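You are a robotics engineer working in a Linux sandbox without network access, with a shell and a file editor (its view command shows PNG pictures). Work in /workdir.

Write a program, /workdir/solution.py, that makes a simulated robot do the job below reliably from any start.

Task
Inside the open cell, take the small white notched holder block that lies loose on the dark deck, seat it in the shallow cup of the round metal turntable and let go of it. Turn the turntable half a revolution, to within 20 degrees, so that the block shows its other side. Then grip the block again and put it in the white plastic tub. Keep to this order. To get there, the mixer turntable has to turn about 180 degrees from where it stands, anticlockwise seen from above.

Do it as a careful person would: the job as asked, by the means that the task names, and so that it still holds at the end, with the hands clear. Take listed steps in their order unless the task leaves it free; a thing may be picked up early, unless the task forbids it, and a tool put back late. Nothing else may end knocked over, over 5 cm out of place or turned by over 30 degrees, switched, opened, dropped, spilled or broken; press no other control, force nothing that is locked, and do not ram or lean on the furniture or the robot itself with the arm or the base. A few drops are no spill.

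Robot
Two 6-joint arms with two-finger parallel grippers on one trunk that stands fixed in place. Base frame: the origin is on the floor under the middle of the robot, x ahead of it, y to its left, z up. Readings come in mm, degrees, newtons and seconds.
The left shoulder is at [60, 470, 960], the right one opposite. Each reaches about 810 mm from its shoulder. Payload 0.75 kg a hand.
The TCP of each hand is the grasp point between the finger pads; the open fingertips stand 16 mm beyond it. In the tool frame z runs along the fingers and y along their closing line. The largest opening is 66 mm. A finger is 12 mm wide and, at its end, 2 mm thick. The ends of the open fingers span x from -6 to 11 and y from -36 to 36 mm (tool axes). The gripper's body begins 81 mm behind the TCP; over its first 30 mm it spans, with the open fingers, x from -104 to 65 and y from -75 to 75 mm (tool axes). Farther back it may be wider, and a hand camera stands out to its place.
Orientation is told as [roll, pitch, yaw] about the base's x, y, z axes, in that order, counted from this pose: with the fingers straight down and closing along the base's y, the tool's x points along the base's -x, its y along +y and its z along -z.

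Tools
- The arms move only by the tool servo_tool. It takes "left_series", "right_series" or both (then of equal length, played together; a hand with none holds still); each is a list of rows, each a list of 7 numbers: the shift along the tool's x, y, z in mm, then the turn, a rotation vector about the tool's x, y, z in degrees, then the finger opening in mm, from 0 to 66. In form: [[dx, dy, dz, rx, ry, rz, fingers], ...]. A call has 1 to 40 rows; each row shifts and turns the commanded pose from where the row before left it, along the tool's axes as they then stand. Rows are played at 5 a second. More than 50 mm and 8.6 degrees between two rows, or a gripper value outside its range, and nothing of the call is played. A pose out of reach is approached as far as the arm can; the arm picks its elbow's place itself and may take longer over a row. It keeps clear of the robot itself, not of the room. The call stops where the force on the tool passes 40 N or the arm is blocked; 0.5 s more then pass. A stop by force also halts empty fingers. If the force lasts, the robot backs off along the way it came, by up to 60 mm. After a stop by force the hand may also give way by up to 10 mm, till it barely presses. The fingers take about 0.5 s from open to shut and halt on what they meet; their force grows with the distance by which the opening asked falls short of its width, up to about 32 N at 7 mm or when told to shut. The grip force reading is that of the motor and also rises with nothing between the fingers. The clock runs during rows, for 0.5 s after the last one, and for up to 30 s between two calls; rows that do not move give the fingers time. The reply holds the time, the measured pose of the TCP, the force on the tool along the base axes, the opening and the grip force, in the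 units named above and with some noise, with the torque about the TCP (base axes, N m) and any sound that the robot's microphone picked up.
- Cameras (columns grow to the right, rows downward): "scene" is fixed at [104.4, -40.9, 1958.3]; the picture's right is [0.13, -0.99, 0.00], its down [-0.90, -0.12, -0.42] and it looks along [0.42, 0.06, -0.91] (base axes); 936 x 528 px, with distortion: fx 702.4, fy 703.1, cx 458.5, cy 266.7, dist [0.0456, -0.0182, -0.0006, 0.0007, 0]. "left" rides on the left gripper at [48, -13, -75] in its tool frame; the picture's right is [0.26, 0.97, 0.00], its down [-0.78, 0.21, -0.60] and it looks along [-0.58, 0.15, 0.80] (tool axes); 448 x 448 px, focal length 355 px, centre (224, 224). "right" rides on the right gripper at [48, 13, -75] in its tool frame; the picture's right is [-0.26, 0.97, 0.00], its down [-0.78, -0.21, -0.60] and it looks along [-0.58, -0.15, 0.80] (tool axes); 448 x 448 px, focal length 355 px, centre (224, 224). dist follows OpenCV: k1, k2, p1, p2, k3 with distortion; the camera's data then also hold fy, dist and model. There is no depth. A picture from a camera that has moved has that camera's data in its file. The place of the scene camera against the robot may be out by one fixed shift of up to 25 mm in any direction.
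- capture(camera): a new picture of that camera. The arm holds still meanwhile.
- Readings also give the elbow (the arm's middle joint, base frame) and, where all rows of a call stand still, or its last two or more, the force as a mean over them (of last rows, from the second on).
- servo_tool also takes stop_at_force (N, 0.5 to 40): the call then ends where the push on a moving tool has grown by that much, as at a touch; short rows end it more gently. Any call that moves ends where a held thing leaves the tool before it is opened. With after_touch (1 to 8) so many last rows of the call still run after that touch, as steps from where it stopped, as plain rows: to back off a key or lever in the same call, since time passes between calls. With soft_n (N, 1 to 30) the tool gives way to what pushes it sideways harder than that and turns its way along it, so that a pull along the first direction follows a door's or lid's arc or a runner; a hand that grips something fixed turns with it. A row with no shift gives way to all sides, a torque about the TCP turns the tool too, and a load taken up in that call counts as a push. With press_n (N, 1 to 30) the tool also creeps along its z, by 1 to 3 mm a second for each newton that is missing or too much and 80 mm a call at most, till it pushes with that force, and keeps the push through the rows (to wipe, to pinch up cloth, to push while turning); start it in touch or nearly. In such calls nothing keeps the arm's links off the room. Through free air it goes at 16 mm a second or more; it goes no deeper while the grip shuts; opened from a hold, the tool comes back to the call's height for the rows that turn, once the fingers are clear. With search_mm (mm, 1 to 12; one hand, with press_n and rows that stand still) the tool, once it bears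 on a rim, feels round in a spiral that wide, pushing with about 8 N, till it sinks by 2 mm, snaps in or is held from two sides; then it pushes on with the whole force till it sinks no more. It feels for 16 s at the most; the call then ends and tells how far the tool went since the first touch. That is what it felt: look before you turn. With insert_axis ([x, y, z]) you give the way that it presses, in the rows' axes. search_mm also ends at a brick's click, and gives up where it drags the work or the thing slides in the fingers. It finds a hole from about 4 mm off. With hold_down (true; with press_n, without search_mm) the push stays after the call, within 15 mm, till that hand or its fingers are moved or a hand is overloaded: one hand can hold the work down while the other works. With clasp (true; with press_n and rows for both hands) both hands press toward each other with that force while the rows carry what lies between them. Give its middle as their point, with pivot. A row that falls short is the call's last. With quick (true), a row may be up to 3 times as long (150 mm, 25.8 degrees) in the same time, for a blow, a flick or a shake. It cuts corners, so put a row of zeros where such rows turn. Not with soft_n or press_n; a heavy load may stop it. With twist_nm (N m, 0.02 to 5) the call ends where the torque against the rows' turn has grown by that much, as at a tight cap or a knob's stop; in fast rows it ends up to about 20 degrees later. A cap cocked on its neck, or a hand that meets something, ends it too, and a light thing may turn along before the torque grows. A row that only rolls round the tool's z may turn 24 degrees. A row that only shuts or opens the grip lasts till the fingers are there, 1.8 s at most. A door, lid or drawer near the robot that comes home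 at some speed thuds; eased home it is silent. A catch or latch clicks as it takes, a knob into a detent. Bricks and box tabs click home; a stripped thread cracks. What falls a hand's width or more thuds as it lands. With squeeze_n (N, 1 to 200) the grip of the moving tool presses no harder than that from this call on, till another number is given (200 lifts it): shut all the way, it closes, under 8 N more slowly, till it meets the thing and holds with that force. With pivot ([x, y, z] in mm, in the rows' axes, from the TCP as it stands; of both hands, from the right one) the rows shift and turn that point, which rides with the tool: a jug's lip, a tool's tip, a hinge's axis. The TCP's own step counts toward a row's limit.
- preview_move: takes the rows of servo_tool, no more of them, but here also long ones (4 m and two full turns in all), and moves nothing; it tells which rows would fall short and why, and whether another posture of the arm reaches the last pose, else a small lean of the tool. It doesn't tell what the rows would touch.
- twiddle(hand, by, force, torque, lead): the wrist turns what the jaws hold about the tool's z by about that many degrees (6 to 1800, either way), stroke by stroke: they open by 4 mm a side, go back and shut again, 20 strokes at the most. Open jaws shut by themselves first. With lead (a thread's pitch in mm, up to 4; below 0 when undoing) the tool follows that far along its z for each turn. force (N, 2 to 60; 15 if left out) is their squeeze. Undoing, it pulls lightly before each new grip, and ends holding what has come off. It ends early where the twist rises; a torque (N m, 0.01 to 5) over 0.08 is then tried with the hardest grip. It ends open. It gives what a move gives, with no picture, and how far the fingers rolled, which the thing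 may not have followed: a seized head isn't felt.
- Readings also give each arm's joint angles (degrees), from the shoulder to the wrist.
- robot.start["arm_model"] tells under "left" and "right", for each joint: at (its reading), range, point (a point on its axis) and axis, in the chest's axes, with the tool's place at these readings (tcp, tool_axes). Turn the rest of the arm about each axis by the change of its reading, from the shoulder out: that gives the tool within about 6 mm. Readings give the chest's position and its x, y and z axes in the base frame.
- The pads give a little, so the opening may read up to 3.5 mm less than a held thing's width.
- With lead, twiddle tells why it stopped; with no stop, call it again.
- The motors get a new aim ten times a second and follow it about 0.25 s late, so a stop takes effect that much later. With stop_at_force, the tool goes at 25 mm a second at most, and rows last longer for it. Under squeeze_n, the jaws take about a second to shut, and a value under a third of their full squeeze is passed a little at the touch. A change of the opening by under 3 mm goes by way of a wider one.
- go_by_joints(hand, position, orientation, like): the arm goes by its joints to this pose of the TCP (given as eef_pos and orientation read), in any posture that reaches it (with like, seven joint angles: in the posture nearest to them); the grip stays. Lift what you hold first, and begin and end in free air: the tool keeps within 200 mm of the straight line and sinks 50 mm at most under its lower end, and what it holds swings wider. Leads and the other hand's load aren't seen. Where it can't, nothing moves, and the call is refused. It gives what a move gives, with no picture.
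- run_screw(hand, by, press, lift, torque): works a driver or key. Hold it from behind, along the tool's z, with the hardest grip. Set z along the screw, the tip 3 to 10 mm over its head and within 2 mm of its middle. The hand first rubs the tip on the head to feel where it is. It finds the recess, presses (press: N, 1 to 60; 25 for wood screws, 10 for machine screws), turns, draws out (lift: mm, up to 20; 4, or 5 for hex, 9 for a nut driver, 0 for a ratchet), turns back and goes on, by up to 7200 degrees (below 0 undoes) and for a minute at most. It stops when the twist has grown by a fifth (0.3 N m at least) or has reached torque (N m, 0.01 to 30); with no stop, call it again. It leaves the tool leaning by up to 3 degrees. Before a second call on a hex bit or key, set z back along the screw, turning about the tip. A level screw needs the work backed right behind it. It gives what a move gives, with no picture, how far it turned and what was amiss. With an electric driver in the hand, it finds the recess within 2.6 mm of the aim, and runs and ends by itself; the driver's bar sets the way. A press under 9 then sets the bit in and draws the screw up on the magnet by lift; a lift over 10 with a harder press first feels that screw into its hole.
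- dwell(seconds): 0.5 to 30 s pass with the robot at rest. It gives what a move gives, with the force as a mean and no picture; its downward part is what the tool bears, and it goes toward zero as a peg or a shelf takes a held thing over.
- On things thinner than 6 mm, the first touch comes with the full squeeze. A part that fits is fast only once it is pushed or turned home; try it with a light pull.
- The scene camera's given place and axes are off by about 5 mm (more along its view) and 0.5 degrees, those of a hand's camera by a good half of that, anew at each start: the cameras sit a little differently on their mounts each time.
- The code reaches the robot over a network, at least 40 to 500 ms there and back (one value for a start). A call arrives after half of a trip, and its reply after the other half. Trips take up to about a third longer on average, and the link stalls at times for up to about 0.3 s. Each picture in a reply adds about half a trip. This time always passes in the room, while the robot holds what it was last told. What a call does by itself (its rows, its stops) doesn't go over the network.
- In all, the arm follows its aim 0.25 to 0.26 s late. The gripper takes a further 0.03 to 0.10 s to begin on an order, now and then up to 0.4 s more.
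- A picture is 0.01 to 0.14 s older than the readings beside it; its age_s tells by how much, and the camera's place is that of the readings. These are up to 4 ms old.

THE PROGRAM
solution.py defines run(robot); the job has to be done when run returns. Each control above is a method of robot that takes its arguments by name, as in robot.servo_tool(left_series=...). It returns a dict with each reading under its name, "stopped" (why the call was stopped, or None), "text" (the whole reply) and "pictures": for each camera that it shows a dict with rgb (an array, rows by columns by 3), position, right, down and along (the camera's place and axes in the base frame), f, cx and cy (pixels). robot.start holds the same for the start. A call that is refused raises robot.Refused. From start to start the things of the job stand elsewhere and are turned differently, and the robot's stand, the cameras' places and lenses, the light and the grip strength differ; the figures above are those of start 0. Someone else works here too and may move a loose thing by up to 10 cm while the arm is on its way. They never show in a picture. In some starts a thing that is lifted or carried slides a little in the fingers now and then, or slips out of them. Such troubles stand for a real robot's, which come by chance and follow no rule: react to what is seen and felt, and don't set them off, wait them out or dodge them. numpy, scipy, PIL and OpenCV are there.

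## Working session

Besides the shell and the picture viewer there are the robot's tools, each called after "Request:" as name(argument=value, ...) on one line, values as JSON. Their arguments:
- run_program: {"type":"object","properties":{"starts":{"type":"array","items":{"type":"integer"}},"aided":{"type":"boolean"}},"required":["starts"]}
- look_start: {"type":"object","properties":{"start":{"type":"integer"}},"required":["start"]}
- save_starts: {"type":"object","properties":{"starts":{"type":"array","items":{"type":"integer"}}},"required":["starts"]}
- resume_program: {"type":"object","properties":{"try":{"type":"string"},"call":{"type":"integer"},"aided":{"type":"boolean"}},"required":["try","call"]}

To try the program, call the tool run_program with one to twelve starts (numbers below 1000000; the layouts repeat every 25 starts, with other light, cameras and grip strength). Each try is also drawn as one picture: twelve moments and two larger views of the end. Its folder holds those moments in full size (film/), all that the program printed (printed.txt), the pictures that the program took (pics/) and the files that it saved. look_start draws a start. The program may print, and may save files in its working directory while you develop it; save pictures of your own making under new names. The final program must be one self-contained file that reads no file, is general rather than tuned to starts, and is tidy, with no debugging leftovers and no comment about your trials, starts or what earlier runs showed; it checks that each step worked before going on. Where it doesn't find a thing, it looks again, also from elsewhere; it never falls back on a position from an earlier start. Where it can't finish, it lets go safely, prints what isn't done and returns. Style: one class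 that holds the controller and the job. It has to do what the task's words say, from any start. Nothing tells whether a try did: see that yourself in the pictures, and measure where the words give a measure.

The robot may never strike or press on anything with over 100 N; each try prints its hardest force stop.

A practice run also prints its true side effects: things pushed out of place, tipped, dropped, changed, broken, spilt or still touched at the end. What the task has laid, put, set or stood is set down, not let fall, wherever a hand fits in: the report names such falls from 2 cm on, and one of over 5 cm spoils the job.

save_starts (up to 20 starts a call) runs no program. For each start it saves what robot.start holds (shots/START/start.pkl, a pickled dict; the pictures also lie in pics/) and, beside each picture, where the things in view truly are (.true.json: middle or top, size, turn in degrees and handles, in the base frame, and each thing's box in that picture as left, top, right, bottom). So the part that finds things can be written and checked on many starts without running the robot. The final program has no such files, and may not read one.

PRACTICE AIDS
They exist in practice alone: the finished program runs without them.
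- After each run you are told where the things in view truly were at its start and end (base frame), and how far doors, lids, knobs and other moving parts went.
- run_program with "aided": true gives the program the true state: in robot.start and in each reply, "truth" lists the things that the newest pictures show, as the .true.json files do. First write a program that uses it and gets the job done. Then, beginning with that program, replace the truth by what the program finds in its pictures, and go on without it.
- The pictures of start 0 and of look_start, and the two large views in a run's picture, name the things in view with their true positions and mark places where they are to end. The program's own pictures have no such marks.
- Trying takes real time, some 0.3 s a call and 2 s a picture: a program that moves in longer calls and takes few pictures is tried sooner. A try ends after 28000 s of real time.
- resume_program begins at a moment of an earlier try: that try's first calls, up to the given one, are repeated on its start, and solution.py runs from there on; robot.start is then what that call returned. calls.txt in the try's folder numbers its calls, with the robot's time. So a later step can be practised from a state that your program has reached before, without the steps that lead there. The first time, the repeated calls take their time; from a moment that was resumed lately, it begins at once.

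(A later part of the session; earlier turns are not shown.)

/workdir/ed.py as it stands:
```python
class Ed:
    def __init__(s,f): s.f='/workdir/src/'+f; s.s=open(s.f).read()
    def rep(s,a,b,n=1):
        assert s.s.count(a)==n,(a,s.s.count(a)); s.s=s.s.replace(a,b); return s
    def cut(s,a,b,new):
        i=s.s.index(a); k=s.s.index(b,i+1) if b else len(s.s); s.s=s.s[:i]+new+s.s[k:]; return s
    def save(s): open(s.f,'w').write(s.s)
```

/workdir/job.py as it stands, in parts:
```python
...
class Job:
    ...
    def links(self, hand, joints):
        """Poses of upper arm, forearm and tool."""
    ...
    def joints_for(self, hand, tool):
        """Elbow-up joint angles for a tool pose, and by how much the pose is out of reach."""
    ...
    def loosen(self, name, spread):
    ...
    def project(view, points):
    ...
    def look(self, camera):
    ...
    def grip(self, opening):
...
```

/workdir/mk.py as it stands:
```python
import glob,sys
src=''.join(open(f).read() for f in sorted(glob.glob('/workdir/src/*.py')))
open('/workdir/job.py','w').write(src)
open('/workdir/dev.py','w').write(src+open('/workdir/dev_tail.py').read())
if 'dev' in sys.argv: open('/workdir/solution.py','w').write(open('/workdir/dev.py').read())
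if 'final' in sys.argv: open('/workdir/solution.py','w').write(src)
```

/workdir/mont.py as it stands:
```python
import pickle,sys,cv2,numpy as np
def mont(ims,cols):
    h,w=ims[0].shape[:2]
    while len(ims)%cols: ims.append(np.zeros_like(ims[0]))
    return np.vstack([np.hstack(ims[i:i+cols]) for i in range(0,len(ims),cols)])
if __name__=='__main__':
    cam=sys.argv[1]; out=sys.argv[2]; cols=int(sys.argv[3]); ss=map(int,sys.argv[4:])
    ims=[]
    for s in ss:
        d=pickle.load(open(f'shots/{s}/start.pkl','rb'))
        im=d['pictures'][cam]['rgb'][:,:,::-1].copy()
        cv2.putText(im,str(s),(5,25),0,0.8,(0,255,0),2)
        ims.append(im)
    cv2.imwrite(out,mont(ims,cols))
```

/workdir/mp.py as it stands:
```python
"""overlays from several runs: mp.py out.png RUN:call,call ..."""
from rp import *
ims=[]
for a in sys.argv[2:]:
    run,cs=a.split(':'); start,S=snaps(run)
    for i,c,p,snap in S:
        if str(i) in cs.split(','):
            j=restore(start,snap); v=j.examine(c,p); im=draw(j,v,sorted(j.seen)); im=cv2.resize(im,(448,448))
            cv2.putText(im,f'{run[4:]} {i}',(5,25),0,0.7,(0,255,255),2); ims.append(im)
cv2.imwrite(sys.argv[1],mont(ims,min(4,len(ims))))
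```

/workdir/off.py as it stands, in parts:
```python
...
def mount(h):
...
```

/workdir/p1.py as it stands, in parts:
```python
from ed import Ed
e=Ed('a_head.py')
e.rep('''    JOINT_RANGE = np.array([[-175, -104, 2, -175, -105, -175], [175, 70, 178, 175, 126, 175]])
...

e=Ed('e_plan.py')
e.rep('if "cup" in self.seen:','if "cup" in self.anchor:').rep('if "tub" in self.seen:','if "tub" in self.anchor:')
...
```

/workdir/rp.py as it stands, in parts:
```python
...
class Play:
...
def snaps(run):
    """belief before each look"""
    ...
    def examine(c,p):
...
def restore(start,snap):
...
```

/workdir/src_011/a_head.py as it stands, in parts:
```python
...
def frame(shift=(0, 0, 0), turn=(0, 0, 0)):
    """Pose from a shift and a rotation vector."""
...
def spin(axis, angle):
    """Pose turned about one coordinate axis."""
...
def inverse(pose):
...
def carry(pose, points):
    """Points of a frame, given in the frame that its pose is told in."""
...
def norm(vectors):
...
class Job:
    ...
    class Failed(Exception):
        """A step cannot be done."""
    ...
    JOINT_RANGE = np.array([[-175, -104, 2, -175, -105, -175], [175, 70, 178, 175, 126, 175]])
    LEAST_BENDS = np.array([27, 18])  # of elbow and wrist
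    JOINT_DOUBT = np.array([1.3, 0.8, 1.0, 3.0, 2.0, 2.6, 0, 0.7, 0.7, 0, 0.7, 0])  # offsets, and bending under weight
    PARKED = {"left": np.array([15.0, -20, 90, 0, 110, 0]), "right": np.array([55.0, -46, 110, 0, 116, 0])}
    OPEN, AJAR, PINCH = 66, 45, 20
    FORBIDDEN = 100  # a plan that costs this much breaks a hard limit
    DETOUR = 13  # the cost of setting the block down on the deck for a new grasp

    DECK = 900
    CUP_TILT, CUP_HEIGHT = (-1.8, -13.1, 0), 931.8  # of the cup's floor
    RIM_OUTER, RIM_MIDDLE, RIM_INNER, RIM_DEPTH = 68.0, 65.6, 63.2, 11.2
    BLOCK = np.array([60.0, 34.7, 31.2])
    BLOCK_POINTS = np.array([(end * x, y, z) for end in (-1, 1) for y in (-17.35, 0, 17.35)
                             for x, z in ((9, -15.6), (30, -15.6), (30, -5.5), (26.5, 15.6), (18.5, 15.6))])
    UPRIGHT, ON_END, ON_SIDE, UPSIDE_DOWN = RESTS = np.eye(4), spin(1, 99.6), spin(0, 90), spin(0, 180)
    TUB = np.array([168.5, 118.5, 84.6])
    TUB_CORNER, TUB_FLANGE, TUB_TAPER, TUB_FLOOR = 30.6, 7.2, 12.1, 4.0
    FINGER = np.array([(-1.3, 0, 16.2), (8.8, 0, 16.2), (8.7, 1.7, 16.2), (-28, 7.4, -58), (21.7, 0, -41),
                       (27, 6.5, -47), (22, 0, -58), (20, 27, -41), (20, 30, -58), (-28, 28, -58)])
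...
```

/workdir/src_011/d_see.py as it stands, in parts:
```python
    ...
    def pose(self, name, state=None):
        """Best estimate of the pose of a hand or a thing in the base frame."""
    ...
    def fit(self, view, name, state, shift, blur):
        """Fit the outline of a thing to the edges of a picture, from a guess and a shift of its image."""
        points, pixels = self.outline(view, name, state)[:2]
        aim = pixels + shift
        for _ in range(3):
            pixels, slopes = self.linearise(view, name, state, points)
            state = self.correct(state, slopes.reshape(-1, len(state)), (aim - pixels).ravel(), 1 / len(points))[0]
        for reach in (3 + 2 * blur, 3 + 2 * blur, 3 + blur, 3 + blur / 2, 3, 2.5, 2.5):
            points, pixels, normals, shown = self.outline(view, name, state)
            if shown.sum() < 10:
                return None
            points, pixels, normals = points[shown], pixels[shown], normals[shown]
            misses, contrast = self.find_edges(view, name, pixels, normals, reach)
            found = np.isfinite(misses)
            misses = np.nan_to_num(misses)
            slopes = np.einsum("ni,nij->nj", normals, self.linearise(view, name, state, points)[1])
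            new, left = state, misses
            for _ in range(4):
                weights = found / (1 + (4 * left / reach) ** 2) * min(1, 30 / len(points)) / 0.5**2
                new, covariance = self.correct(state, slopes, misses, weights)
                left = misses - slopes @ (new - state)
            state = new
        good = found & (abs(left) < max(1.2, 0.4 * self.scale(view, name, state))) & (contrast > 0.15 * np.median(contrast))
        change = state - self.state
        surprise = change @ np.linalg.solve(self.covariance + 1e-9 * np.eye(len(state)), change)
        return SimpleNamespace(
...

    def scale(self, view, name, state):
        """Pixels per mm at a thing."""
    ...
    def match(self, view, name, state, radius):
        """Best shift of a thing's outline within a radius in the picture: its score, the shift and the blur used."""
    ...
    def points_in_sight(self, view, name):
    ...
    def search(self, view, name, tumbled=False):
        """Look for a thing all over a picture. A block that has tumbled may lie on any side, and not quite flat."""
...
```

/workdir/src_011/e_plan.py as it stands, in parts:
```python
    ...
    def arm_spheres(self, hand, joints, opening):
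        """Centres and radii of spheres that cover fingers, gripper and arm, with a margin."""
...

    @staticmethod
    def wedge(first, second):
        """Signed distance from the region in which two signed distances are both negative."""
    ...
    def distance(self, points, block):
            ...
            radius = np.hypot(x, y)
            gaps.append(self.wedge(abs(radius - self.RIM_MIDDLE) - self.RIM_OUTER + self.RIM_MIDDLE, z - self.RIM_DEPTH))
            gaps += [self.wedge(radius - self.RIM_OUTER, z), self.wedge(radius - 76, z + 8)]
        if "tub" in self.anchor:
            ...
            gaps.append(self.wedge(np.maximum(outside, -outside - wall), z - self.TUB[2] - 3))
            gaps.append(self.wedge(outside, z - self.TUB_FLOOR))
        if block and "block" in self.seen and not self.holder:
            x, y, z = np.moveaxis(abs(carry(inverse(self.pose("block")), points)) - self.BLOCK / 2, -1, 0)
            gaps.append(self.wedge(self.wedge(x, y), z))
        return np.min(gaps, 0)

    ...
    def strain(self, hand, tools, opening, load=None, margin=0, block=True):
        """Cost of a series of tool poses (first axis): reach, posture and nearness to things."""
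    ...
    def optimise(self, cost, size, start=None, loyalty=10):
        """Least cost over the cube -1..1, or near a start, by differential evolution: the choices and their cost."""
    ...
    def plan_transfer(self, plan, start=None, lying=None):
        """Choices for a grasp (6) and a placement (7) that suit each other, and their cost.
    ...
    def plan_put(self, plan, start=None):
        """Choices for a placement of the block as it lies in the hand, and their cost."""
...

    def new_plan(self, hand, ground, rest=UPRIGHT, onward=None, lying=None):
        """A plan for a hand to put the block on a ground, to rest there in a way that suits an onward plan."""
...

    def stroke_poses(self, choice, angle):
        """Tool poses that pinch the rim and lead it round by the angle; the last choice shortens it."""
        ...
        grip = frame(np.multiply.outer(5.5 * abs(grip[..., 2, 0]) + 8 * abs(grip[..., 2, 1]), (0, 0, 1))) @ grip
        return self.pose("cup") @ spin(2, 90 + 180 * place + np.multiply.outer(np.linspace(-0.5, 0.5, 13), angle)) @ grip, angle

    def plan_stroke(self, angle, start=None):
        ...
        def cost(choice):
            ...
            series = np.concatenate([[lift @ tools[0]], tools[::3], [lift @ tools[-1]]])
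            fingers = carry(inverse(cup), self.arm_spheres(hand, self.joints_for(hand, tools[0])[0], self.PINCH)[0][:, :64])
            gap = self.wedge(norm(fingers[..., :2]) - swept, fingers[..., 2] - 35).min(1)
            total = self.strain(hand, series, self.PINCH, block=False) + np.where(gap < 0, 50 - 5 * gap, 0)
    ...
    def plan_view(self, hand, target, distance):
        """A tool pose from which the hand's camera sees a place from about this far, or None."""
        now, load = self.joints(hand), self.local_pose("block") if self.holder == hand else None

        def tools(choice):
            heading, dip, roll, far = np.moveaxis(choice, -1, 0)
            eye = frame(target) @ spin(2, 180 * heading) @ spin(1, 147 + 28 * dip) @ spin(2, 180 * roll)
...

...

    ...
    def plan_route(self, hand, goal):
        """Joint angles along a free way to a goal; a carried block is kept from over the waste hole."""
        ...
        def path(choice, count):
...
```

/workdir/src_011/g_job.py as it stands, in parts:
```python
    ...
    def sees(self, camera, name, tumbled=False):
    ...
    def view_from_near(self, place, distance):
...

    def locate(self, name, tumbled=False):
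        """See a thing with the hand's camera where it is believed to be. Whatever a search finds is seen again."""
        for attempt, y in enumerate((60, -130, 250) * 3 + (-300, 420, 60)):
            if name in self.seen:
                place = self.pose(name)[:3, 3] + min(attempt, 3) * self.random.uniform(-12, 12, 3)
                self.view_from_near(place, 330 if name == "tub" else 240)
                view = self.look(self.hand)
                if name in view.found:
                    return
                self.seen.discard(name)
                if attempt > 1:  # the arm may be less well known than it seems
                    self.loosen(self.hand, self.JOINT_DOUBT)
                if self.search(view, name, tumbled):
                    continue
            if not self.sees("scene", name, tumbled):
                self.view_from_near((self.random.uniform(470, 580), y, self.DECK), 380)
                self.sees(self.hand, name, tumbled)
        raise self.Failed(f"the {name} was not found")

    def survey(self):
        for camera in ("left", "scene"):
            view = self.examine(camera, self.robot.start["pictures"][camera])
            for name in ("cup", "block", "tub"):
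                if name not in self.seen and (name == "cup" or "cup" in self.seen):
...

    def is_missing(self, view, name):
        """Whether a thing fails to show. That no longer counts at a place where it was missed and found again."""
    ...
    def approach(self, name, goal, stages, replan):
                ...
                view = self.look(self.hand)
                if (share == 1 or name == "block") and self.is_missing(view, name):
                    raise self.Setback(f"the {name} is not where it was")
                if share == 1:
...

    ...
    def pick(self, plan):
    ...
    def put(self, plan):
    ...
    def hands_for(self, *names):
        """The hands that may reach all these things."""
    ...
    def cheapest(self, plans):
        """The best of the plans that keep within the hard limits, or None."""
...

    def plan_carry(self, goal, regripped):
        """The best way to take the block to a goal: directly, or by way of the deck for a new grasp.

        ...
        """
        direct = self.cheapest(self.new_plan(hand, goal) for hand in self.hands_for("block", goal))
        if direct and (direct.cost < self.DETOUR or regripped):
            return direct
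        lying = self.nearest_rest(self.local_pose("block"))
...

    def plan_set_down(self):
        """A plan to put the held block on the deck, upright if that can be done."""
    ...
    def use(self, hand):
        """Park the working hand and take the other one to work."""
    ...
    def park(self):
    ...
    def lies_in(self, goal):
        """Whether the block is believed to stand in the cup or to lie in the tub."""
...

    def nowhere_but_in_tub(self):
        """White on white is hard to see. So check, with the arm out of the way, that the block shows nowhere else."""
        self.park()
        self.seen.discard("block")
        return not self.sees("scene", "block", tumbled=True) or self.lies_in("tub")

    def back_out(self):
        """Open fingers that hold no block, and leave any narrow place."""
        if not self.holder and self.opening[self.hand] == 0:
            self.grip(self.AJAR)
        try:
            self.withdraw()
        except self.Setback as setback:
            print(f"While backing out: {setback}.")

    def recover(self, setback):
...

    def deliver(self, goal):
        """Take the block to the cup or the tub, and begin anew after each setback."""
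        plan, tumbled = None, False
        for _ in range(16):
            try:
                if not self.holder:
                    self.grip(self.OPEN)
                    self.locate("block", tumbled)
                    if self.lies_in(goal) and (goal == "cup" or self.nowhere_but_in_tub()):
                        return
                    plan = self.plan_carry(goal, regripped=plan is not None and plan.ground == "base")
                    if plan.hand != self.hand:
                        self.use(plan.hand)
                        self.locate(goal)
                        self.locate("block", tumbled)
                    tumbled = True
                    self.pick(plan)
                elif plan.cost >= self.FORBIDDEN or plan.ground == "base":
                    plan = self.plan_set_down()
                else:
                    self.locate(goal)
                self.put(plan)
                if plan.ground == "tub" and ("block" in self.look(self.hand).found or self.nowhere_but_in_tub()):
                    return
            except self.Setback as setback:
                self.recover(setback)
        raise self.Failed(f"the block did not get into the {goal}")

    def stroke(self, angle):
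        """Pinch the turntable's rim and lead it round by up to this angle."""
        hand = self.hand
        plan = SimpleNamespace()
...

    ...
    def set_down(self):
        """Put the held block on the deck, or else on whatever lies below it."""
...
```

```bash
cd /workdir && python3 mp.py /tmp/a.png 011_start32:100,102,104,105,107,110,113,114 && echo ok; grep -v "grip\|plan_put" runs/011_start32/log.txt | sed -n '/DELIVER tub/,/#105/p' | cut -c1-220 | tail -42
```

```text
ok
  245 #74   look left | block 0.94/0.5/0 | block@left [22.9 -0.4 14.8] yaw 179 tilt 171 missed []
  248 #75   drive l 7 q [ 57.  35.  62.   1.  75. 164.] dq [ 0.  -0.2  0.6 -0.1 -0.1  0.1] d [-1.3  1.9 -1.7] at [352.   8. 938.] F [ 0. -1. -1.] w 34.0
  248 #76   look left | block 0.94/0.5/0 | block@left [22.9 -0.4 14.8] yaw 179 tilt 171 missed []
  251 #77   drive l 4 q [ 57.  36.  63.   1.  73. 164.] dq [ 0.  -0.1  0.5 -0.2 -0.4  0.2] d [-0.3  0.7 -2. ] at [354.   5. 925.] F [  9. -12.   2.] w 34.0
  256 #79   drive l 7 q [ 57.  33.  59.   1.  79. 164.] dq [-0.1 -0.4  0.5 -0.  -0.4 -0.2] d [0.5 0.6 1.4] at [352.  11. 969.] F [ 6. -8.  2.] w 45.0
  257 #80 LOCATE block True
  261 #81   drive l 22 q [ 66.  26.  60.  -5.  65. 138.] dq [ 0.1 -0.2  0.4  0.2 -0.4  0.4] d [-1.6 -0.8 -0.3] at [ 316.  -54. 1053.] F [  8. -20.   8.] w 66.0
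  261 #82   look left | block 1.00/1.0/2 cup 0.96/0.3/1 tub 1.00/0.2/3 | block@base [360.8 -18.2 915. ] yaw 108 tilt 0 missed []
  261 #82   plan_transfer ('left', 'tub', array([0., 0., 1.]), '') cost 18.2 [ 75 -72  44  -4  51 -55 -24 -63   1  58  47 -50 -31] 8s
  261 #82   plan_transfer ('right', 'tub', array([0., 0., 1.]), '') cost 9.2 [-67 -37  -5   1  47  28  36   1  48 -28  38 -99 100] 7s
  261 #82 USE right
  261 #82 PARK
  282 #83   drive l 22 q [ 15. -19.  89.  -0. 110.  -0.] dq [-0.1  0.8 -1.1 -0.4  0.5 -0. ] d [3.2 0.6 2. ] at [ 291.  410. 1167.] F [-4.  0. -7.] w 66.0
  282 #83 LOCATE tub
  286 #84   drive r 12 q [-95. -46. 112.  21.  94. -90.] dq [-0.3 -0.1  0.1  0.1 -0.1 -0.1] d [-0.6 -0.1  0. ] at [ 117. -641. 1158.] F [ 4.  0. -1.] w 66.0
  297 #86   drive r 20 q [ 55. -46. 110.   0. 116.  -0.] dq [-0.3 -0.2  0.2  0.1  0.1 -0.1] d [-0.5 -0.9 -0.5] at [ 114. -393. 1143.] F [ -2.  -8. -10.] w 66.0
  304 #87   drive r 22 q [  44.    4.   85.  -26.   60. -107.] dq [ 0.3  0.4 -0.1 -0.  -0.   0.2] d [-0.5  2.7 -2.6] at [ 460. -188. 1112.] F [-1.  1. -2.] w 66.0
  304 #88   look right | block 0.98/0.9/3 cup 0.88/0.1/7 fingers 0.89/0.9/4 tub 0.99/0.8/6 | block@base [364.4 -15.7 914.7] yaw 109 tilt 0 missed []
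  304 #88 LOCATE block True
  308 #89   drive r 22 q [  58.    9.   86.  -23.   58. -108.] dq [ 0.   0.2  0.1  0.1 -0.1 -0.1] d [-0.2  0.7 -2.5] at [ 379.  -85. 1058.] F [ 1.  1. -2.] w 66.0
  308 #90   look right | block 0.99/1.0/1 cup 0.86/0.3/1 fingers 0.85/0.9/0 tub 0.87/0.4/2 | block@base [365.4 -15.3 914.6] yaw 109 tilt 0 missed []
  308 #90 PICK ('right', 'tub', 9)
  308 #90   plan_transfer ('right', 'tub', array([0., 0., 1.]), '') cost 11.4 [-67 -37  -5   1  47  28  36   1  48 -28  38 -99 100] 1s
  313 #91   drive r 22 q [ 53.  39.  44.   3.  95. -55.] dq [ 0.   0.2 -0.2  0.1  0.  -0. ] d [ 0.1  0.6 -1.3] at [372. -33. 994.] F [12. 16.  6.] w 66.0
  313 #92   look right | block 0.94/1.0/4 | block@base [365.2 -15.5 914.7] yaw 109 tilt 0 missed []
  313 #92   plan_transfer ('right', 'tub', array([0., 0., 1.]), '') cost 11.5 [-67 -37  -5   1  47  28  36   1  48 -28  38 -99 100] 1s
  317 #93   drive r 7 q [ 54.  38.  52.   3.  88. -55.] dq [ 0.1  0.2 -0.5 -0.1  0.2  0.2] d [0.1 1.  0.5] at [371. -31. 958.] F [-0.  1. -2.] w 66.0
  317 #94   look right | block 0.93/1.0/1 | block@base [365.  -15.6 914.8] yaw 109 tilt 0 missed []
  320 #95   drive r 7 q [ 54.  38.  58.   3.  82. -56.] dq [-0.  -0.1  0.   0.   0.  -0.3] d [-0.  -0.1  0.7] at [370. -31. 926.] F [-3. -4. -3.] w 66.0
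  320 #96   look right | block 0.88/1.0/2 | block@base [364.8 -15.7 914.9] yaw 109 tilt 0 missed []
  322 #98   look right | block 0.96/0.8/0 | block@right [-15.8   0.1  12.4] yaw -180 tilt 176 missed []
  326 #99   drive r 7 q [ 53.  38.  44.   3.  96. -55.] dq [-0.1  0.1 -0.6 -0.2  0.3 -0. ] d [ 1.4 -0.1  2.2] at [373. -33. 998.] F [6. 7. 4.] w 34.0
  326 #99 PUT ('right', 'tub', 9)
  326 #100   look right | block 0.92/0.8/0 | block@right [-15.8   0.1  12.4] yaw -180 tilt 176 missed []
  336 #101   drive r 16 q [44. 29. 54. -2. 77. 90.] dq [ 0.   0.1 -0.1  0.1 -0.   0.2] d [-0.1  0.9  0.2] at [ 466.  -81. 1041.] F [5. 4. 1.] w 34.0
  336 #102   look right | block 0.90/0.8/1 | block@right [-15.8   0.1  12.5] yaw -180 tilt 176 missed ['tub']
  336 #102 RECOVER the tub is not where it was
  336 #102 LOCATE tub
  340 #103   drive r 16 q [53. 21. 59.  3. 77. 92.] dq [-0.1  0.7 -0.2 -0.   0.  -0.1] d [ 2.2  0.9 -4.8] at [ 372.  -34. 1093.] F [11. 14.  7.] w 34.0
  340 #104   look right | block 0.85/0.8/1 cup 0.96/0.3/2 | block@right [-15.9   0.1  12.5] yaw -180 tilt 176 missed ['tub']
  340 #104   search tub (False,) NONE 4s
  340 #105   look scene |  |  missed []
```

View /tmp/a.png

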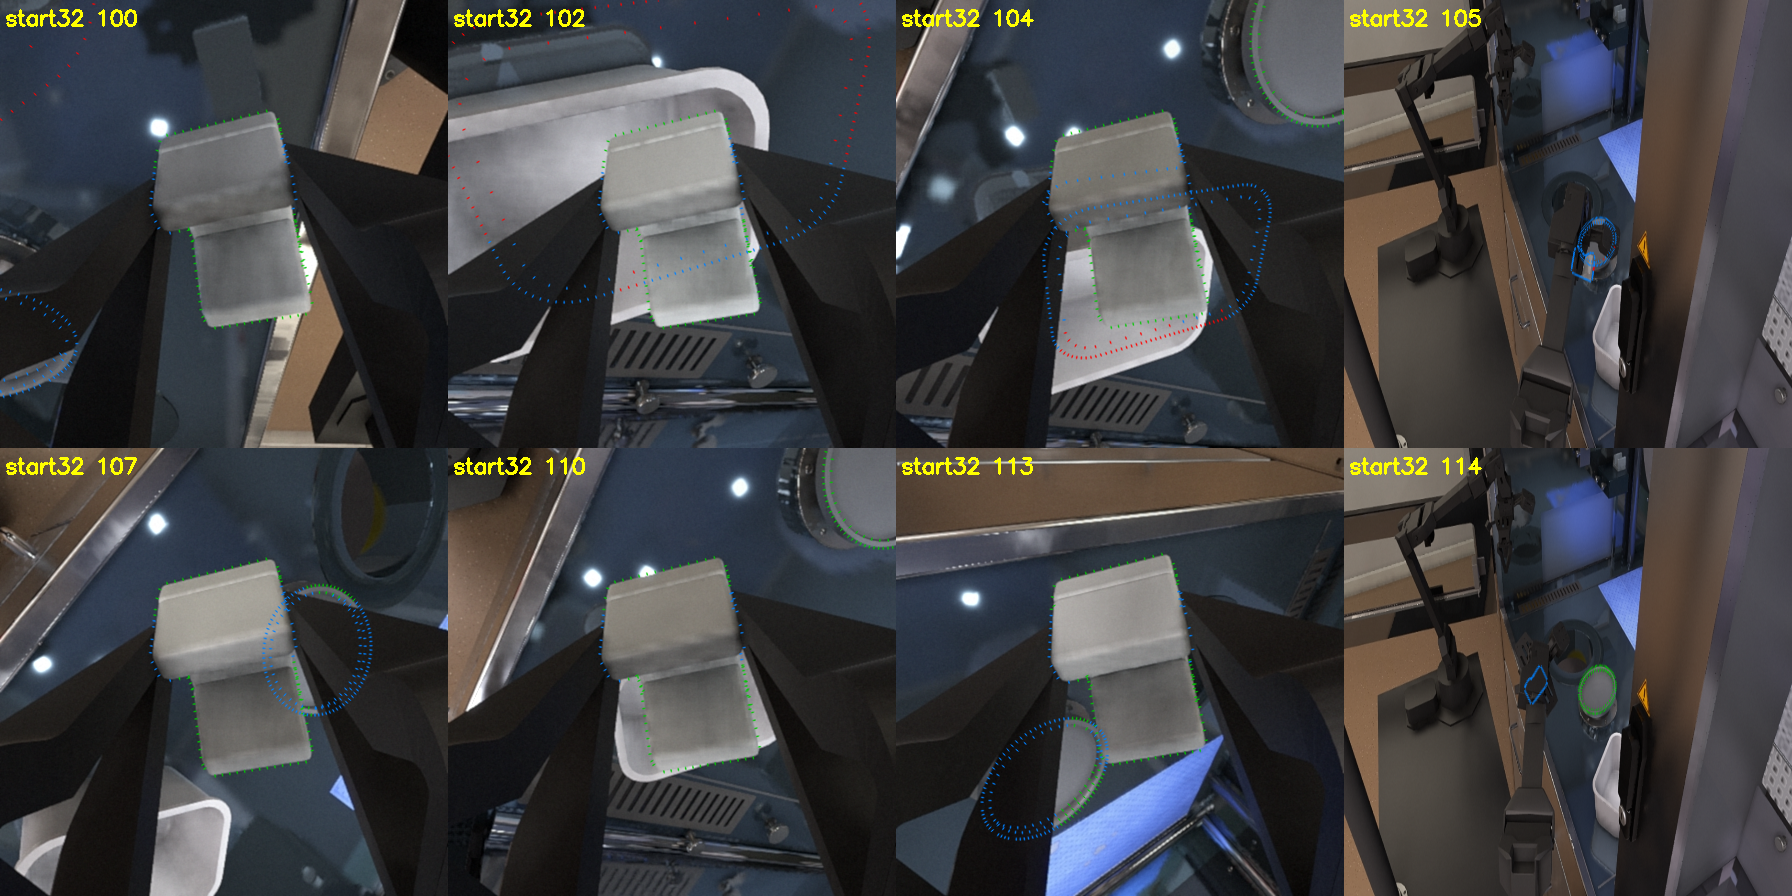

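```bash
cd /workdir && cat > t20.py <<'E'
"""looks during and after tub puts: how many tub points in sight, found?"""
import glob,re
from rp import *
for d in sorted(glob.glob('runs/01[01]_start*')):
    run=d[5:]; L=open(d+'/log.txt').read().split('\n')
    idx=[i for i,l in enumerate(L) if re.search(r"PUT \('\w+', 'tub'",l)]
    if not idx: continue
    calls=[]
    for l in L[idx[-1]:]:
        m=re.match(r'\s*\d+ #(\d+)\s+look (left|right)',l)
        if m: calls.append(int(m.group(1)))
    start,S=snaps(run); out=[]
    for i,c,p,snap in S:
        if i in calls[1:]:
            j=restore(start,snap); v=j.examine(c,p)
            h=(j.pose(c)[2,3]-900)
            out.append('%d:h%.0f n%d%s%s'%(i,h,j.points_in_sight(v,'tub'),'T' if 'tub' in v.found else '-','B' if 'block' in v.found else '-'))
    print(run,' '.join(out),flush=True)
E
python3 t20.py
```

```text
010_start11 111:h169 n54TB 113:h99 n21TB 118:h174 n89T-
010_start13 171:h174 n130T-
010_start15 95:h177 n67TB 97:h103 n42TB 102:h175 n112TB
010_start16 69:h149 n62TB 71:h77 n19TB 76:h151 n98TB
010_start18 102:h141 n34TB 104:h71 n18TB 109:h140 n69TB
010_start19 72:h176 n65TB 74:h106 n30TB 79:h177 n95T-
010_start20 110:h152 n53TB 112:h77 n45TB 117:h152 n83TB
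010_start21 100:h152 n59TB 102:h85 n31TB 104:h81 n22TB 109:h154 n94TB
010_start22 83:h172 n48T- 85:h109 n20TB 90:h176 n76T-
010_start24 72:h168 n36TB 74:h96 n10-B 79:h171 n58T-
011_start26 73:h172 n34TB 75:h97 n1-B 80:h170 n64T-
011_start29 104:h175 n48TB 106:h102 n17TB 111:h167 n75T-
011_start32 102:h141 n73-B 104:h193 n48-B 107:h227 n72-B 110:h240 n13-B 113:h171 n0-B 116:h207 n58-B 119:h224 n15-B 122:h161 n0-B 125:h182 n48-B 128:h211 n25-B 131:h146 n0-B 134:h219 n35-B 137:h92 n0-B 140:h197 n39-B 141:h197 n39-B 143:h68 n0-B 145:h42 n0-B
011_start37 99:h168 n43TB 101:h106 n22TB 106:h173 n65T-
011_start38 167:h167 n38TB 169:h115 n68TB 174:h171 n60T-
011_start40 112:h153 n48TB 114:h81 n38TB 119:h152 n80TB
011_start46 80:h171 n70TB 82:h100 n34TB 87:h172 n109T-
011_start47 79:h169 n42TB 81:h176 n40TB 83:h105 n33TB 85:h108 n29TB 90:h186 n71T-
```

```bash
cd /workdir && grep -v "grip\|drive" runs/011_start38/log.txt | sed -n '/DELIVER tub/,$p' | grep -v "look.*missed \[\]" | cut -c1-200 | head -70
```

```text
  165 #58 DELIVER tub
  165 #58 LOCATE block False
  168 #60   plan_transfer ('right', 'tub', array([0., 0., 1.]), '') cost 1345.4 [-80 -65  14 100 -92  78  23  82 -56  56  90 -91 100] 11s
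  168 #60   plan_transfer ('right', 'tub', array([0., 0., 1.]), 'lying') cost 53.8 [ 52 -94  48  -4  -3 100  53  29   4  79  74  -5 -42] 8s
  168 #60   plan_transfer ('left', 'base', array([0., 0., 1.]), '') cost 3.1 [  37   86   23   -1   58  100 -100   33  -83   -1    2  -98  100] 14s
  168 #60 PICK ('left', 'base', 3)
  168 #60   plan_transfer ('left', 'base', array([0., 0., 1.]), '') cost 3.1 [  37   86   23   -1   58  100 -100   33  -83   -1    2  -98  100] 1s
  202 #62   plan_transfer ('left', 'base', array([0., 0., 1.]), '') cost 3.0 [  37   86   23   -1   58  100 -100   33  -83   -1    2  -98  100] 1s
  217 #69 PUT ('left', 'base', 3)
  217 #70   plan_put ('left', 'base', array([0., 0., 1.]), '') cost 2.6 [-100   33  -82   -1    2  -98  100] 1s
  224 #72   plan_put ('left', 'base', array([0., 0., 1.]), '') cost 2.4 [-100   33  -82   -1    2  -98  100] 0s
  236 #78 LOCATE block True
  239 #80   plan_transfer ('right', 'tub', array([0., 0., 1.]), '') cost 129.5 [ 28  16  65 -28  46  15  84  23 100  84  50  22  -3] 11s
  239 #80   plan_transfer ('right', 'tub', array([0., 0., 1.]), 'lying') cost 64.9 [ 20  39  47  12  28 100  14  63 -95  74  79   8 -61] 9s
  239 #80   plan_transfer ('left', 'base', array([0., 0., 1.]), '') cost 5.3 [ -13  -80   57    1   58 -100 -100    2  -93    0    1  -82  100] 14s
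  239 #80 PICK ('left', 'base', 5)
  239 #80   plan_transfer ('left', 'base', array([0., 0., 1.]), '') cost 5.3 [ -13  -80   57    1   58 -100 -100    2  -93    0    1  -82  100] 1s
  279 #83   plan_transfer ('left', 'base', array([0., 0., 1.]), '') cost 5.2 [ -13  -80   57    1   58 -100 -100    2  -93    0    1  -82  100] 1s
  291 #90 PUT ('left', 'base', 5)
  291 #91   plan_put ('left', 'base', array([0., 0., 1.]), '') cost 2.6 [-100    2  -93    0    1  -82  100] 0s
  294 #93   plan_put ('left', 'base', array([0., 0., 1.]), '') cost 2.6 [-100    2  -93    0    1  -82  100] 0s
  307 #99 LOCATE block True
  310 #101   plan_transfer ('right', 'tub', array([0., 0., 1.]), '') cost 245.1 [ 53  72  71   9  38  77  65  99   4  37  51 -88  97] 7s
  310 #101   plan_transfer ('right', 'tub', array([0., 0., 1.]), 'lying') cost 55.0 [ 41 -52  64 -12  19  -2  65  44   3  75  64  -2 -49] 6s
  310 #101   plan_transfer ('left', 'base', array([0., 0., 1.]), '') cost 4.1 [  69  -86   50    0   57  100 -100   63  -73    0    1  -86  -99] 9s
  310 #101 PICK ('left', 'base', 4)
  310 #101   plan_transfer ('left', 'base', array([0., 0., 1.]), '') cost 4.1 [  69  -86   50    0   57  100 -100   63  -73    0    1  -86  -99] 1s
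  335 #103   plan_transfer ('left', 'base', array([0., 0., 1.]), '') cost 4.0 [  69  -86   50    0   57  100 -100   63  -73    0    1  -86  -99] 1s
  349 #110 PUT ('left', 'base', 4)
  349 #111   plan_put ('left', 'base', array([0., 0., 1.]), '') cost 2.4 [-100   63  -73    0    1  -86  -99] 0s
  353 #113   plan_put ('left', 'base', array([0., 0., 1.]), '') cost 2.4 [-100   63  -73    0    1  -86  -99] 0s
  364 #119 LOCATE block True
  368 #121   plan_transfer ('right', 'tub', array([0., 0., 1.]), '') cost 64.0 [ 54  55  69  -7   0 -21   4  54 -95  68  77   7 -36] 11s
  368 #121 USE right
  368 #121 PARK
  384 #122 LOCATE tub
  407 #126 LOCATE block True
  411 #128 PICK ('right', 'tub', 64)
  411 #128   plan_transfer ('right', 'tub', array([0., 0., 1.]), '') cost 61.7 [ 55  55  65  -7  -1 -17   5  51 -96  64  79   2 -39] 1s
  420 #130   look right | fingers 0.95/0.8/0 |  missed ['block', 'cup']
  420 #130 RECOVER the block is not where it was
  420 #130 LOCATE block True
  425 #132   look right |  |  missed ['block']
  425 #132   search block (True,) block 1.00/1.0/0 block@base [443.3 194.2 915.9] yaw 48 tilt 2 4s
  432 #134   plan_transfer ('right', 'tub', array([0., 0., 1.]), '') cost 82.9 [-39 -42 -86 -14 -19  -5  37  47 -96  58  69   3 -33] 11s
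  432 #134   plan_transfer ('right', 'tub', array([0., 0., 1.]), 'lying') cost 50.8 [-80  66 -47   7  22 -68  42  49   3  75  71  -7 -56] 7s
  432 #134   plan_transfer ('right', 'base', array([0., 0., 1.]), '') cost 14.1 [ -37  -95  -93    0   39  100 -100 -100  -27    0    0  -85   18] 11s
  432 #134 PICK ('right', 'base', 14)
  432 #134   plan_transfer ('right', 'base', array([0., 0., 1.]), '') cost 14.1 [ -37  -95  -93    0   39  100 -100 -100  -27    0    0  -85   18] 1s
  467 #136   look right | block 0.99/1.0/6 | block@base [446.5 194.3 916.2] yaw 48 tilt 1 missed ['cup']
  467 #136   plan_transfer ('right', 'base', array([0., 0., 1.]), '') cost 14.6 [ -37  -96  -93    0   39  100 -100 -100  -27    0    0  -85   18] 1s
  484 #143 PUT ('right', 'base', 14)
  484 #144   plan_put ('right', 'base', array([0., 0., 1.]), '') cost 2.9 [-100 -100  -27    0    0  -85   18] 0s
  492 #146   plan_put ('right', 'base', array([0., 0., 1.]), '') cost 2.9 [-100 -100  -27    0    0  -85   18] 0s
  504 #152 LOCATE block True
  509 #154   plan_transfer ('right', 'tub', array([0., 0., 1.]), '') cost 51.4 [-80  66 -40 -28   1   1  43  53   3  74  70 -10 -59] 11s
  509 #154 PICK ('right', 'tub', 51)
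  509 #154   plan_transfer ('right', 'tub', array([0., 0., 1.]), '') cost 50.4 [-78  66 -41 -26   3  -3  45  53   3  73  68 -12 -56] 1s
  531 #157   plan_transfer ('right', 'tub', array([0., 0., 1.]), '') cost 49.7 [-76  64 -44 -22   3  -1  43  54   3  71  67 -12 -55] 1s
  544 #164 PUT ('right', 'tub', 51)
  544 #165   plan_put ('right', 'tub', array([0., 0., 1.]), '') cost 45.5 [ 40  47   1  71  67 -14 -54] 0s
  554 #167   plan_put ('right', 'tub', array([0., 0., 1.]), '') cost 44.6 [ 40  47   1  71  67 -14 -54] 0s
  568 #174 PARK
  578 #176   search block (True,) block 0.94/0.6/2 block@tub [ 2.  25.2 32.4] yaw 88 tilt 94 43s
  578 #176 PARK
```

```bash
cd /workdir && cat > /tmp/e1.py <<'E'
import sys; sys.path.insert(0,'/workdir')
from ed import Ed
e=Ed('e_plan.py')
e.rep('''            gaps.append(self.wedge(outside, z - self.TUB_FLOOR))
''','''            gaps.append(self.wedge(outside, z - self.TUB_FLOOR))
            if "tub" not in self.seen:  # it has been moved, and may be anywhere near
                gaps.append(self.wedge(outside - self.FARTHEST_MOVED, z - self.TUB[2]))
''')
e.cut('    def new_plan(','    def stroke_poses','''    def new_plan(self, hand, ground, rest=UPRIGHT, onward=None, lying=None, draft=None):
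        """A plan for a hand to put the block on a ground, to rest there in a way that suits an onward plan."""
        plan = SimpleNamespace(hand=hand, ground=ground, rest=rest, onward=onward)
        results = [self.plan_put(plan) if self.holder else self.plan_transfer(plan, lying=lying)]
        if draft and draft.hand == hand:
            results.append(self.plan_transfer(plan, draft.choice, lying))
        plan.choice, plan.cost = min(results, key=lambda result: result[1])
        return plan

''')
e.cut('        def tools(choice):\n            heading','    @staticmethod\n    def polyline','''        aside = np.eye(4) if load is None else spin(1, 19 * self.SIDE[hand]) @ spin(0, -21)  # to look past the load

        def tools(choice):
            heading, dip, roll, far = np.moveaxis(choice, -1, 0)
            eye = frame(target) @ spin(2, 180 * heading) @ spin(1, 147 + 28 * dip) @ spin(2, 180 * roll)
            return eye @ frame(np.multiply.outer(distance * 1.5**far, (0, 0, -1))) @ aside @ inverse(self.mount[hand])

        def cost(choice):
            tool = tools(choice)
            travel = norm((self.joints_for(hand, tool)[0] - now) * (1, 1, 1, 0.7, 0.7, 0.4))
            taste = travel / 25 + 8 * choice[:, 3] ** 2 + 2 * (choice[:, 1] - 0.3) ** 2
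            return self.strain(hand, tool[None], self.OPEN, load, 35) + taste
        choice, total = self.optimise(cost, 4)
        return tools(choice) if total < self.FORBIDDEN else None

''')
e.rep('''if self.holder == hand else None

        aside''','''if self.holder == hand else None
        aside''')
e.save()
Ed('a_head.py').rep('''
    DECK = 900
''','''    FARTHEST_MOVED = 100  # a loose thing, by someone else

    DECK = 900
''').save()
e=Ed('g_job.py')
e.cut('    def locate(','    def survey','''    def locate(self, name, tumbled=False):
        """See a thing with the hand's camera where it is believed to be. Whatever a search finds is seen again."""
        for attempt, y in enumerate((60, -130, 250) * 3 + (-300, 420, 60)):
            if self.holder and attempt == 4:  # the block hides much of the view
                self.set_down()
            if name in self.seen or (name in self.anchor and attempt % 3 == 0):
                place = self.pose(name)[:3, 3] + (0, 0, self.TUB[2] * 0.7 * (name == "tub"))
                place += min(attempt, 3) * self.random.uniform(-12, 12, 3)
                self.view_from_near(place, 330 if name == "tub" or name not in self.seen else 240)
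                view = self.look(self.hand)
                if name in view.found:
                    return
                if name in self.seen and attempt > 1:  # the arm may be less well known than it seems
                    self.loosen(self.hand, self.JOINT_DOUBT)
                self.seen.discard(name)
                if self.search(view, name, tumbled):
                    continue
            if not self.sees("scene", name, tumbled):
                self.view_from_near((self.random.uniform(470, 580), y, self.DECK), 380)
                self.sees(self.hand, name, tumbled)
        raise self.Failed(f"the {name} was not found")

''')
e.rep('''                if (share == 1 or name == "block") and self.is_missing(view, name):
''','''                if (share == 1 or name != "cup") and self.is_missing(view, name):
                    self.seen -= {name} & {"tub"}
''')
e.rep('def plan_carry(self, goal, regripped):','def plan_carry(self, goal, last_plan):')
e.rep('''        direct = self.cheapest(self.new_plan(hand, goal) for hand in self.hands_for("block", goal))
        if direct and (direct.cost < self.DETOUR or regripped):
''','''        draft = last_plan and last_plan.onward
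        direct = self.cheapest(self.new_plan(hand, goal, draft=draft) for hand in self.hands_for("block", goal))
        if direct and (direct.cost < self.DETOUR or (last_plan and last_plan.ground == "base")):
''')
e.cut('    def nowhere_but_in_tub','    def back_out','''    def shows_in_tub(self):
        """White on white is hard to see. If the block does not show in the tub, it must show nowhere else."""
        found = self.look(self.hand).found
        if {"block", "tub"} <= found:
            return True
        if "tub" not in found:
            self.locate("tub")
        self.park()
        self.seen.discard("block")
        return not self.sees("scene", "block", tumbled=True) or self.lies_in("tub")

''')
e.cut('    def deliver(','    def stroke(','''    def deliver(self, goal):
        """Take the block to the cup or the tub, and begin anew after each setback."""
        plan, tumbled = None, False
        for _ in range(16):
            try:
                if goal not in self.seen or (self.holder and plan.ground == goal and plan.cost < self.FORBIDDEN):
                    self.locate(goal)
                if not self.holder:
                    self.grip(self.OPEN)
                    self.locate("block", tumbled)
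                    if self.lies_in(goal):
                        if goal == "cup" or self.shows_in_tub():
                            return
                        continue
                    plan = self.plan_carry(goal, plan)
                    if plan.hand != self.hand:
                        self.use(plan.hand)
                        self.locate(goal)
                        self.locate("block", tumbled)
                    tumbled = True
                    self.pick(plan)
                elif plan.ground != goal or plan.cost >= self.FORBIDDEN:
                    plan = self.plan_set_down()
                self.put(plan)
                if plan.ground == "tub" and self.shows_in_tub():
                    return
            except self.Setback as setback:
                self.recover(setback)
        raise self.Failed(f"the block did not get into the {goal}")

''')
e.save()
E
python3 /tmp/e1.py && python3 mk.py && cat > t21.py <<'E'
from rp import *
import job
from job import *
start,S=snaps('011_start32')
for i,c,p,snap in S:
    if i==102:
        j=restore(start,snap); v=j.examine(c,p); j.seen.discard('tub'); j.opening['right']=0
        for k in range(4):
            place=j.pose('tub')[:3,3]+(0,0,59)
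            t=j.plan_view('right',place,330)
            if t is None: print('none'); continue
            eye=t@j.mount['right']; q=carry(inverse(eye),[place])[0]
            print(t[:3,3].round(), j.joints_for('right',t)[0].round(), j.project(v,q).round(), norm(q).round(), eye[:3,3].round())
            r=j.plan_route('right',j.joints_for('right',t)[0]); print(' route z', j.links('right',r)[2][::6,2,3].round())
E
python3 t21.py
```

```text
[ 430.  -99. 1198.] [48. 11. 59. -7. 71. 90.] [93. 88.] 325.0 [ 364.  -87. 1257.]
 route z [1041. 1061. 1081. 1101. 1121. 1140. 1160. 1179. 1198.]
[ 429. -101. 1200.] [47. 10. 59. -4. 70. 85.] [93. 88.] 327.0 [ 362.  -93. 1259.]
 route z [1041. 1062. 1082. 1102. 1122. 1142. 1161. 1181. 1200.]
[ 430. -101. 1199.] [46. 10. 59. -4. 70. 84.] [93. 88.] 326.0 [ 362.  -94. 1258.]
 route z [1041. 1062. 1082. 1102. 1122. 1141. 1161. 1180. 1199.]
[ 429. -103. 1201.] [46. 10. 59. -3. 70. 83.] [93. 88.] 328.0 [ 362.  -96. 1260.]
 route z [1041. 1062. 1082. 1103. 1123. 1143. 1162. 1182. 1201.]
```

```bash
cd /workdir && cat > /tmp/e2.py <<'E'
import sys; sys.path.insert(0,'/workdir')
from ed import Ed
e=Ed('g_job.py')
e.cut('    def shows_in_tub','    def back_out','''    def nowhere_but_in_tub(self):
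        """White on white is hard to see. So check, with the arm out of the way, that the block shows nowhere else."""
        self.park()
        self.seen.discard("block")
        return not self.sees("scene", "block", tumbled=True) or self.lies_in("tub")

    def has_landed_in_tub(self):
        found = self.look(self.hand).found
        if "tub" not in found:
            self.locate("tub")
        return {"block", "tub"} <= found or self.nowhere_but_in_tub()

''')
e.rep('if goal == "cup" or self.shows_in_tub():','if goal == "cup" or self.nowhere_but_in_tub():')
e.rep('and self.shows_in_tub():','and self.has_landed_in_tub():')
e.save()
E
python3 /tmp/e2.py && python3 mk.py dev && awk 'length>120{print FILENAME": "FNR": "length}' src/*.py
```

```text
src/d_see.py: 199: 124
src/e_plan.py: 38: 121
src/e_plan.py: 207: 128
src/e_plan.py: 217: 124
```

```bash
cd /workdir && cat > /tmp/e3.py <<'E'
import sys; sys.path.insert(0,'/workdir')
from ed import Ed
Ed('d_see.py').rep('''        good = found & (abs(left) < max(1.2, 0.4 * self.scale(view, name, state))) & (contrast > 0.15 * np.median(contrast))
''','''        tolerance = max(1.2, 0.4 * self.scale(view, name, state))
        good = found & (abs(left) < tolerance) & (contrast > 0.15 * np.median(contrast))
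''').save()
e=Ed('e_plan.py')
e.rep('''            gaps.append(self.wedge(abs(radius - self.RIM_MIDDLE) - self.RIM_OUTER + self.RIM_MIDDLE, z - self.RIM_DEPTH))
''','''            off_rim = np.maximum(radius - self.RIM_OUTER, self.RIM_INNER - radius)
            gaps.append(self.wedge(off_rim, z - self.RIM_DEPTH))
''')
e.rep('''        return self.pose("cup") @ spin(2, 90 + 180 * place + np.multiply.outer(np.linspace(-0.5, 0.5, 13), angle)) @ grip, angle
''','''        turns = spin(2, 90 + 180 * place + np.multiply.outer(np.linspace(-0.5, 0.5, 13), angle))
        return self.pose("cup") @ turns @ grip, angle
''')
e.rep('''            fingers = carry(inverse(cup), self.arm_spheres(hand, self.joints_for(hand, tools[0])[0], self.PINCH)[0][:, :64])
''','''            centres = self.arm_spheres(hand, self.joints_for(hand, tools[0])[0], self.PINCH)[0]
            fingers = carry(inverse(cup), centres[:, :64])
''')
e.save()
E
python3 /tmp/e3.py && python3 mk.py dev && awk 'length>120{print FILENAME": "FNR": "length}' src/*.py; python3 -c "import job"
```

```text
(no output)
```

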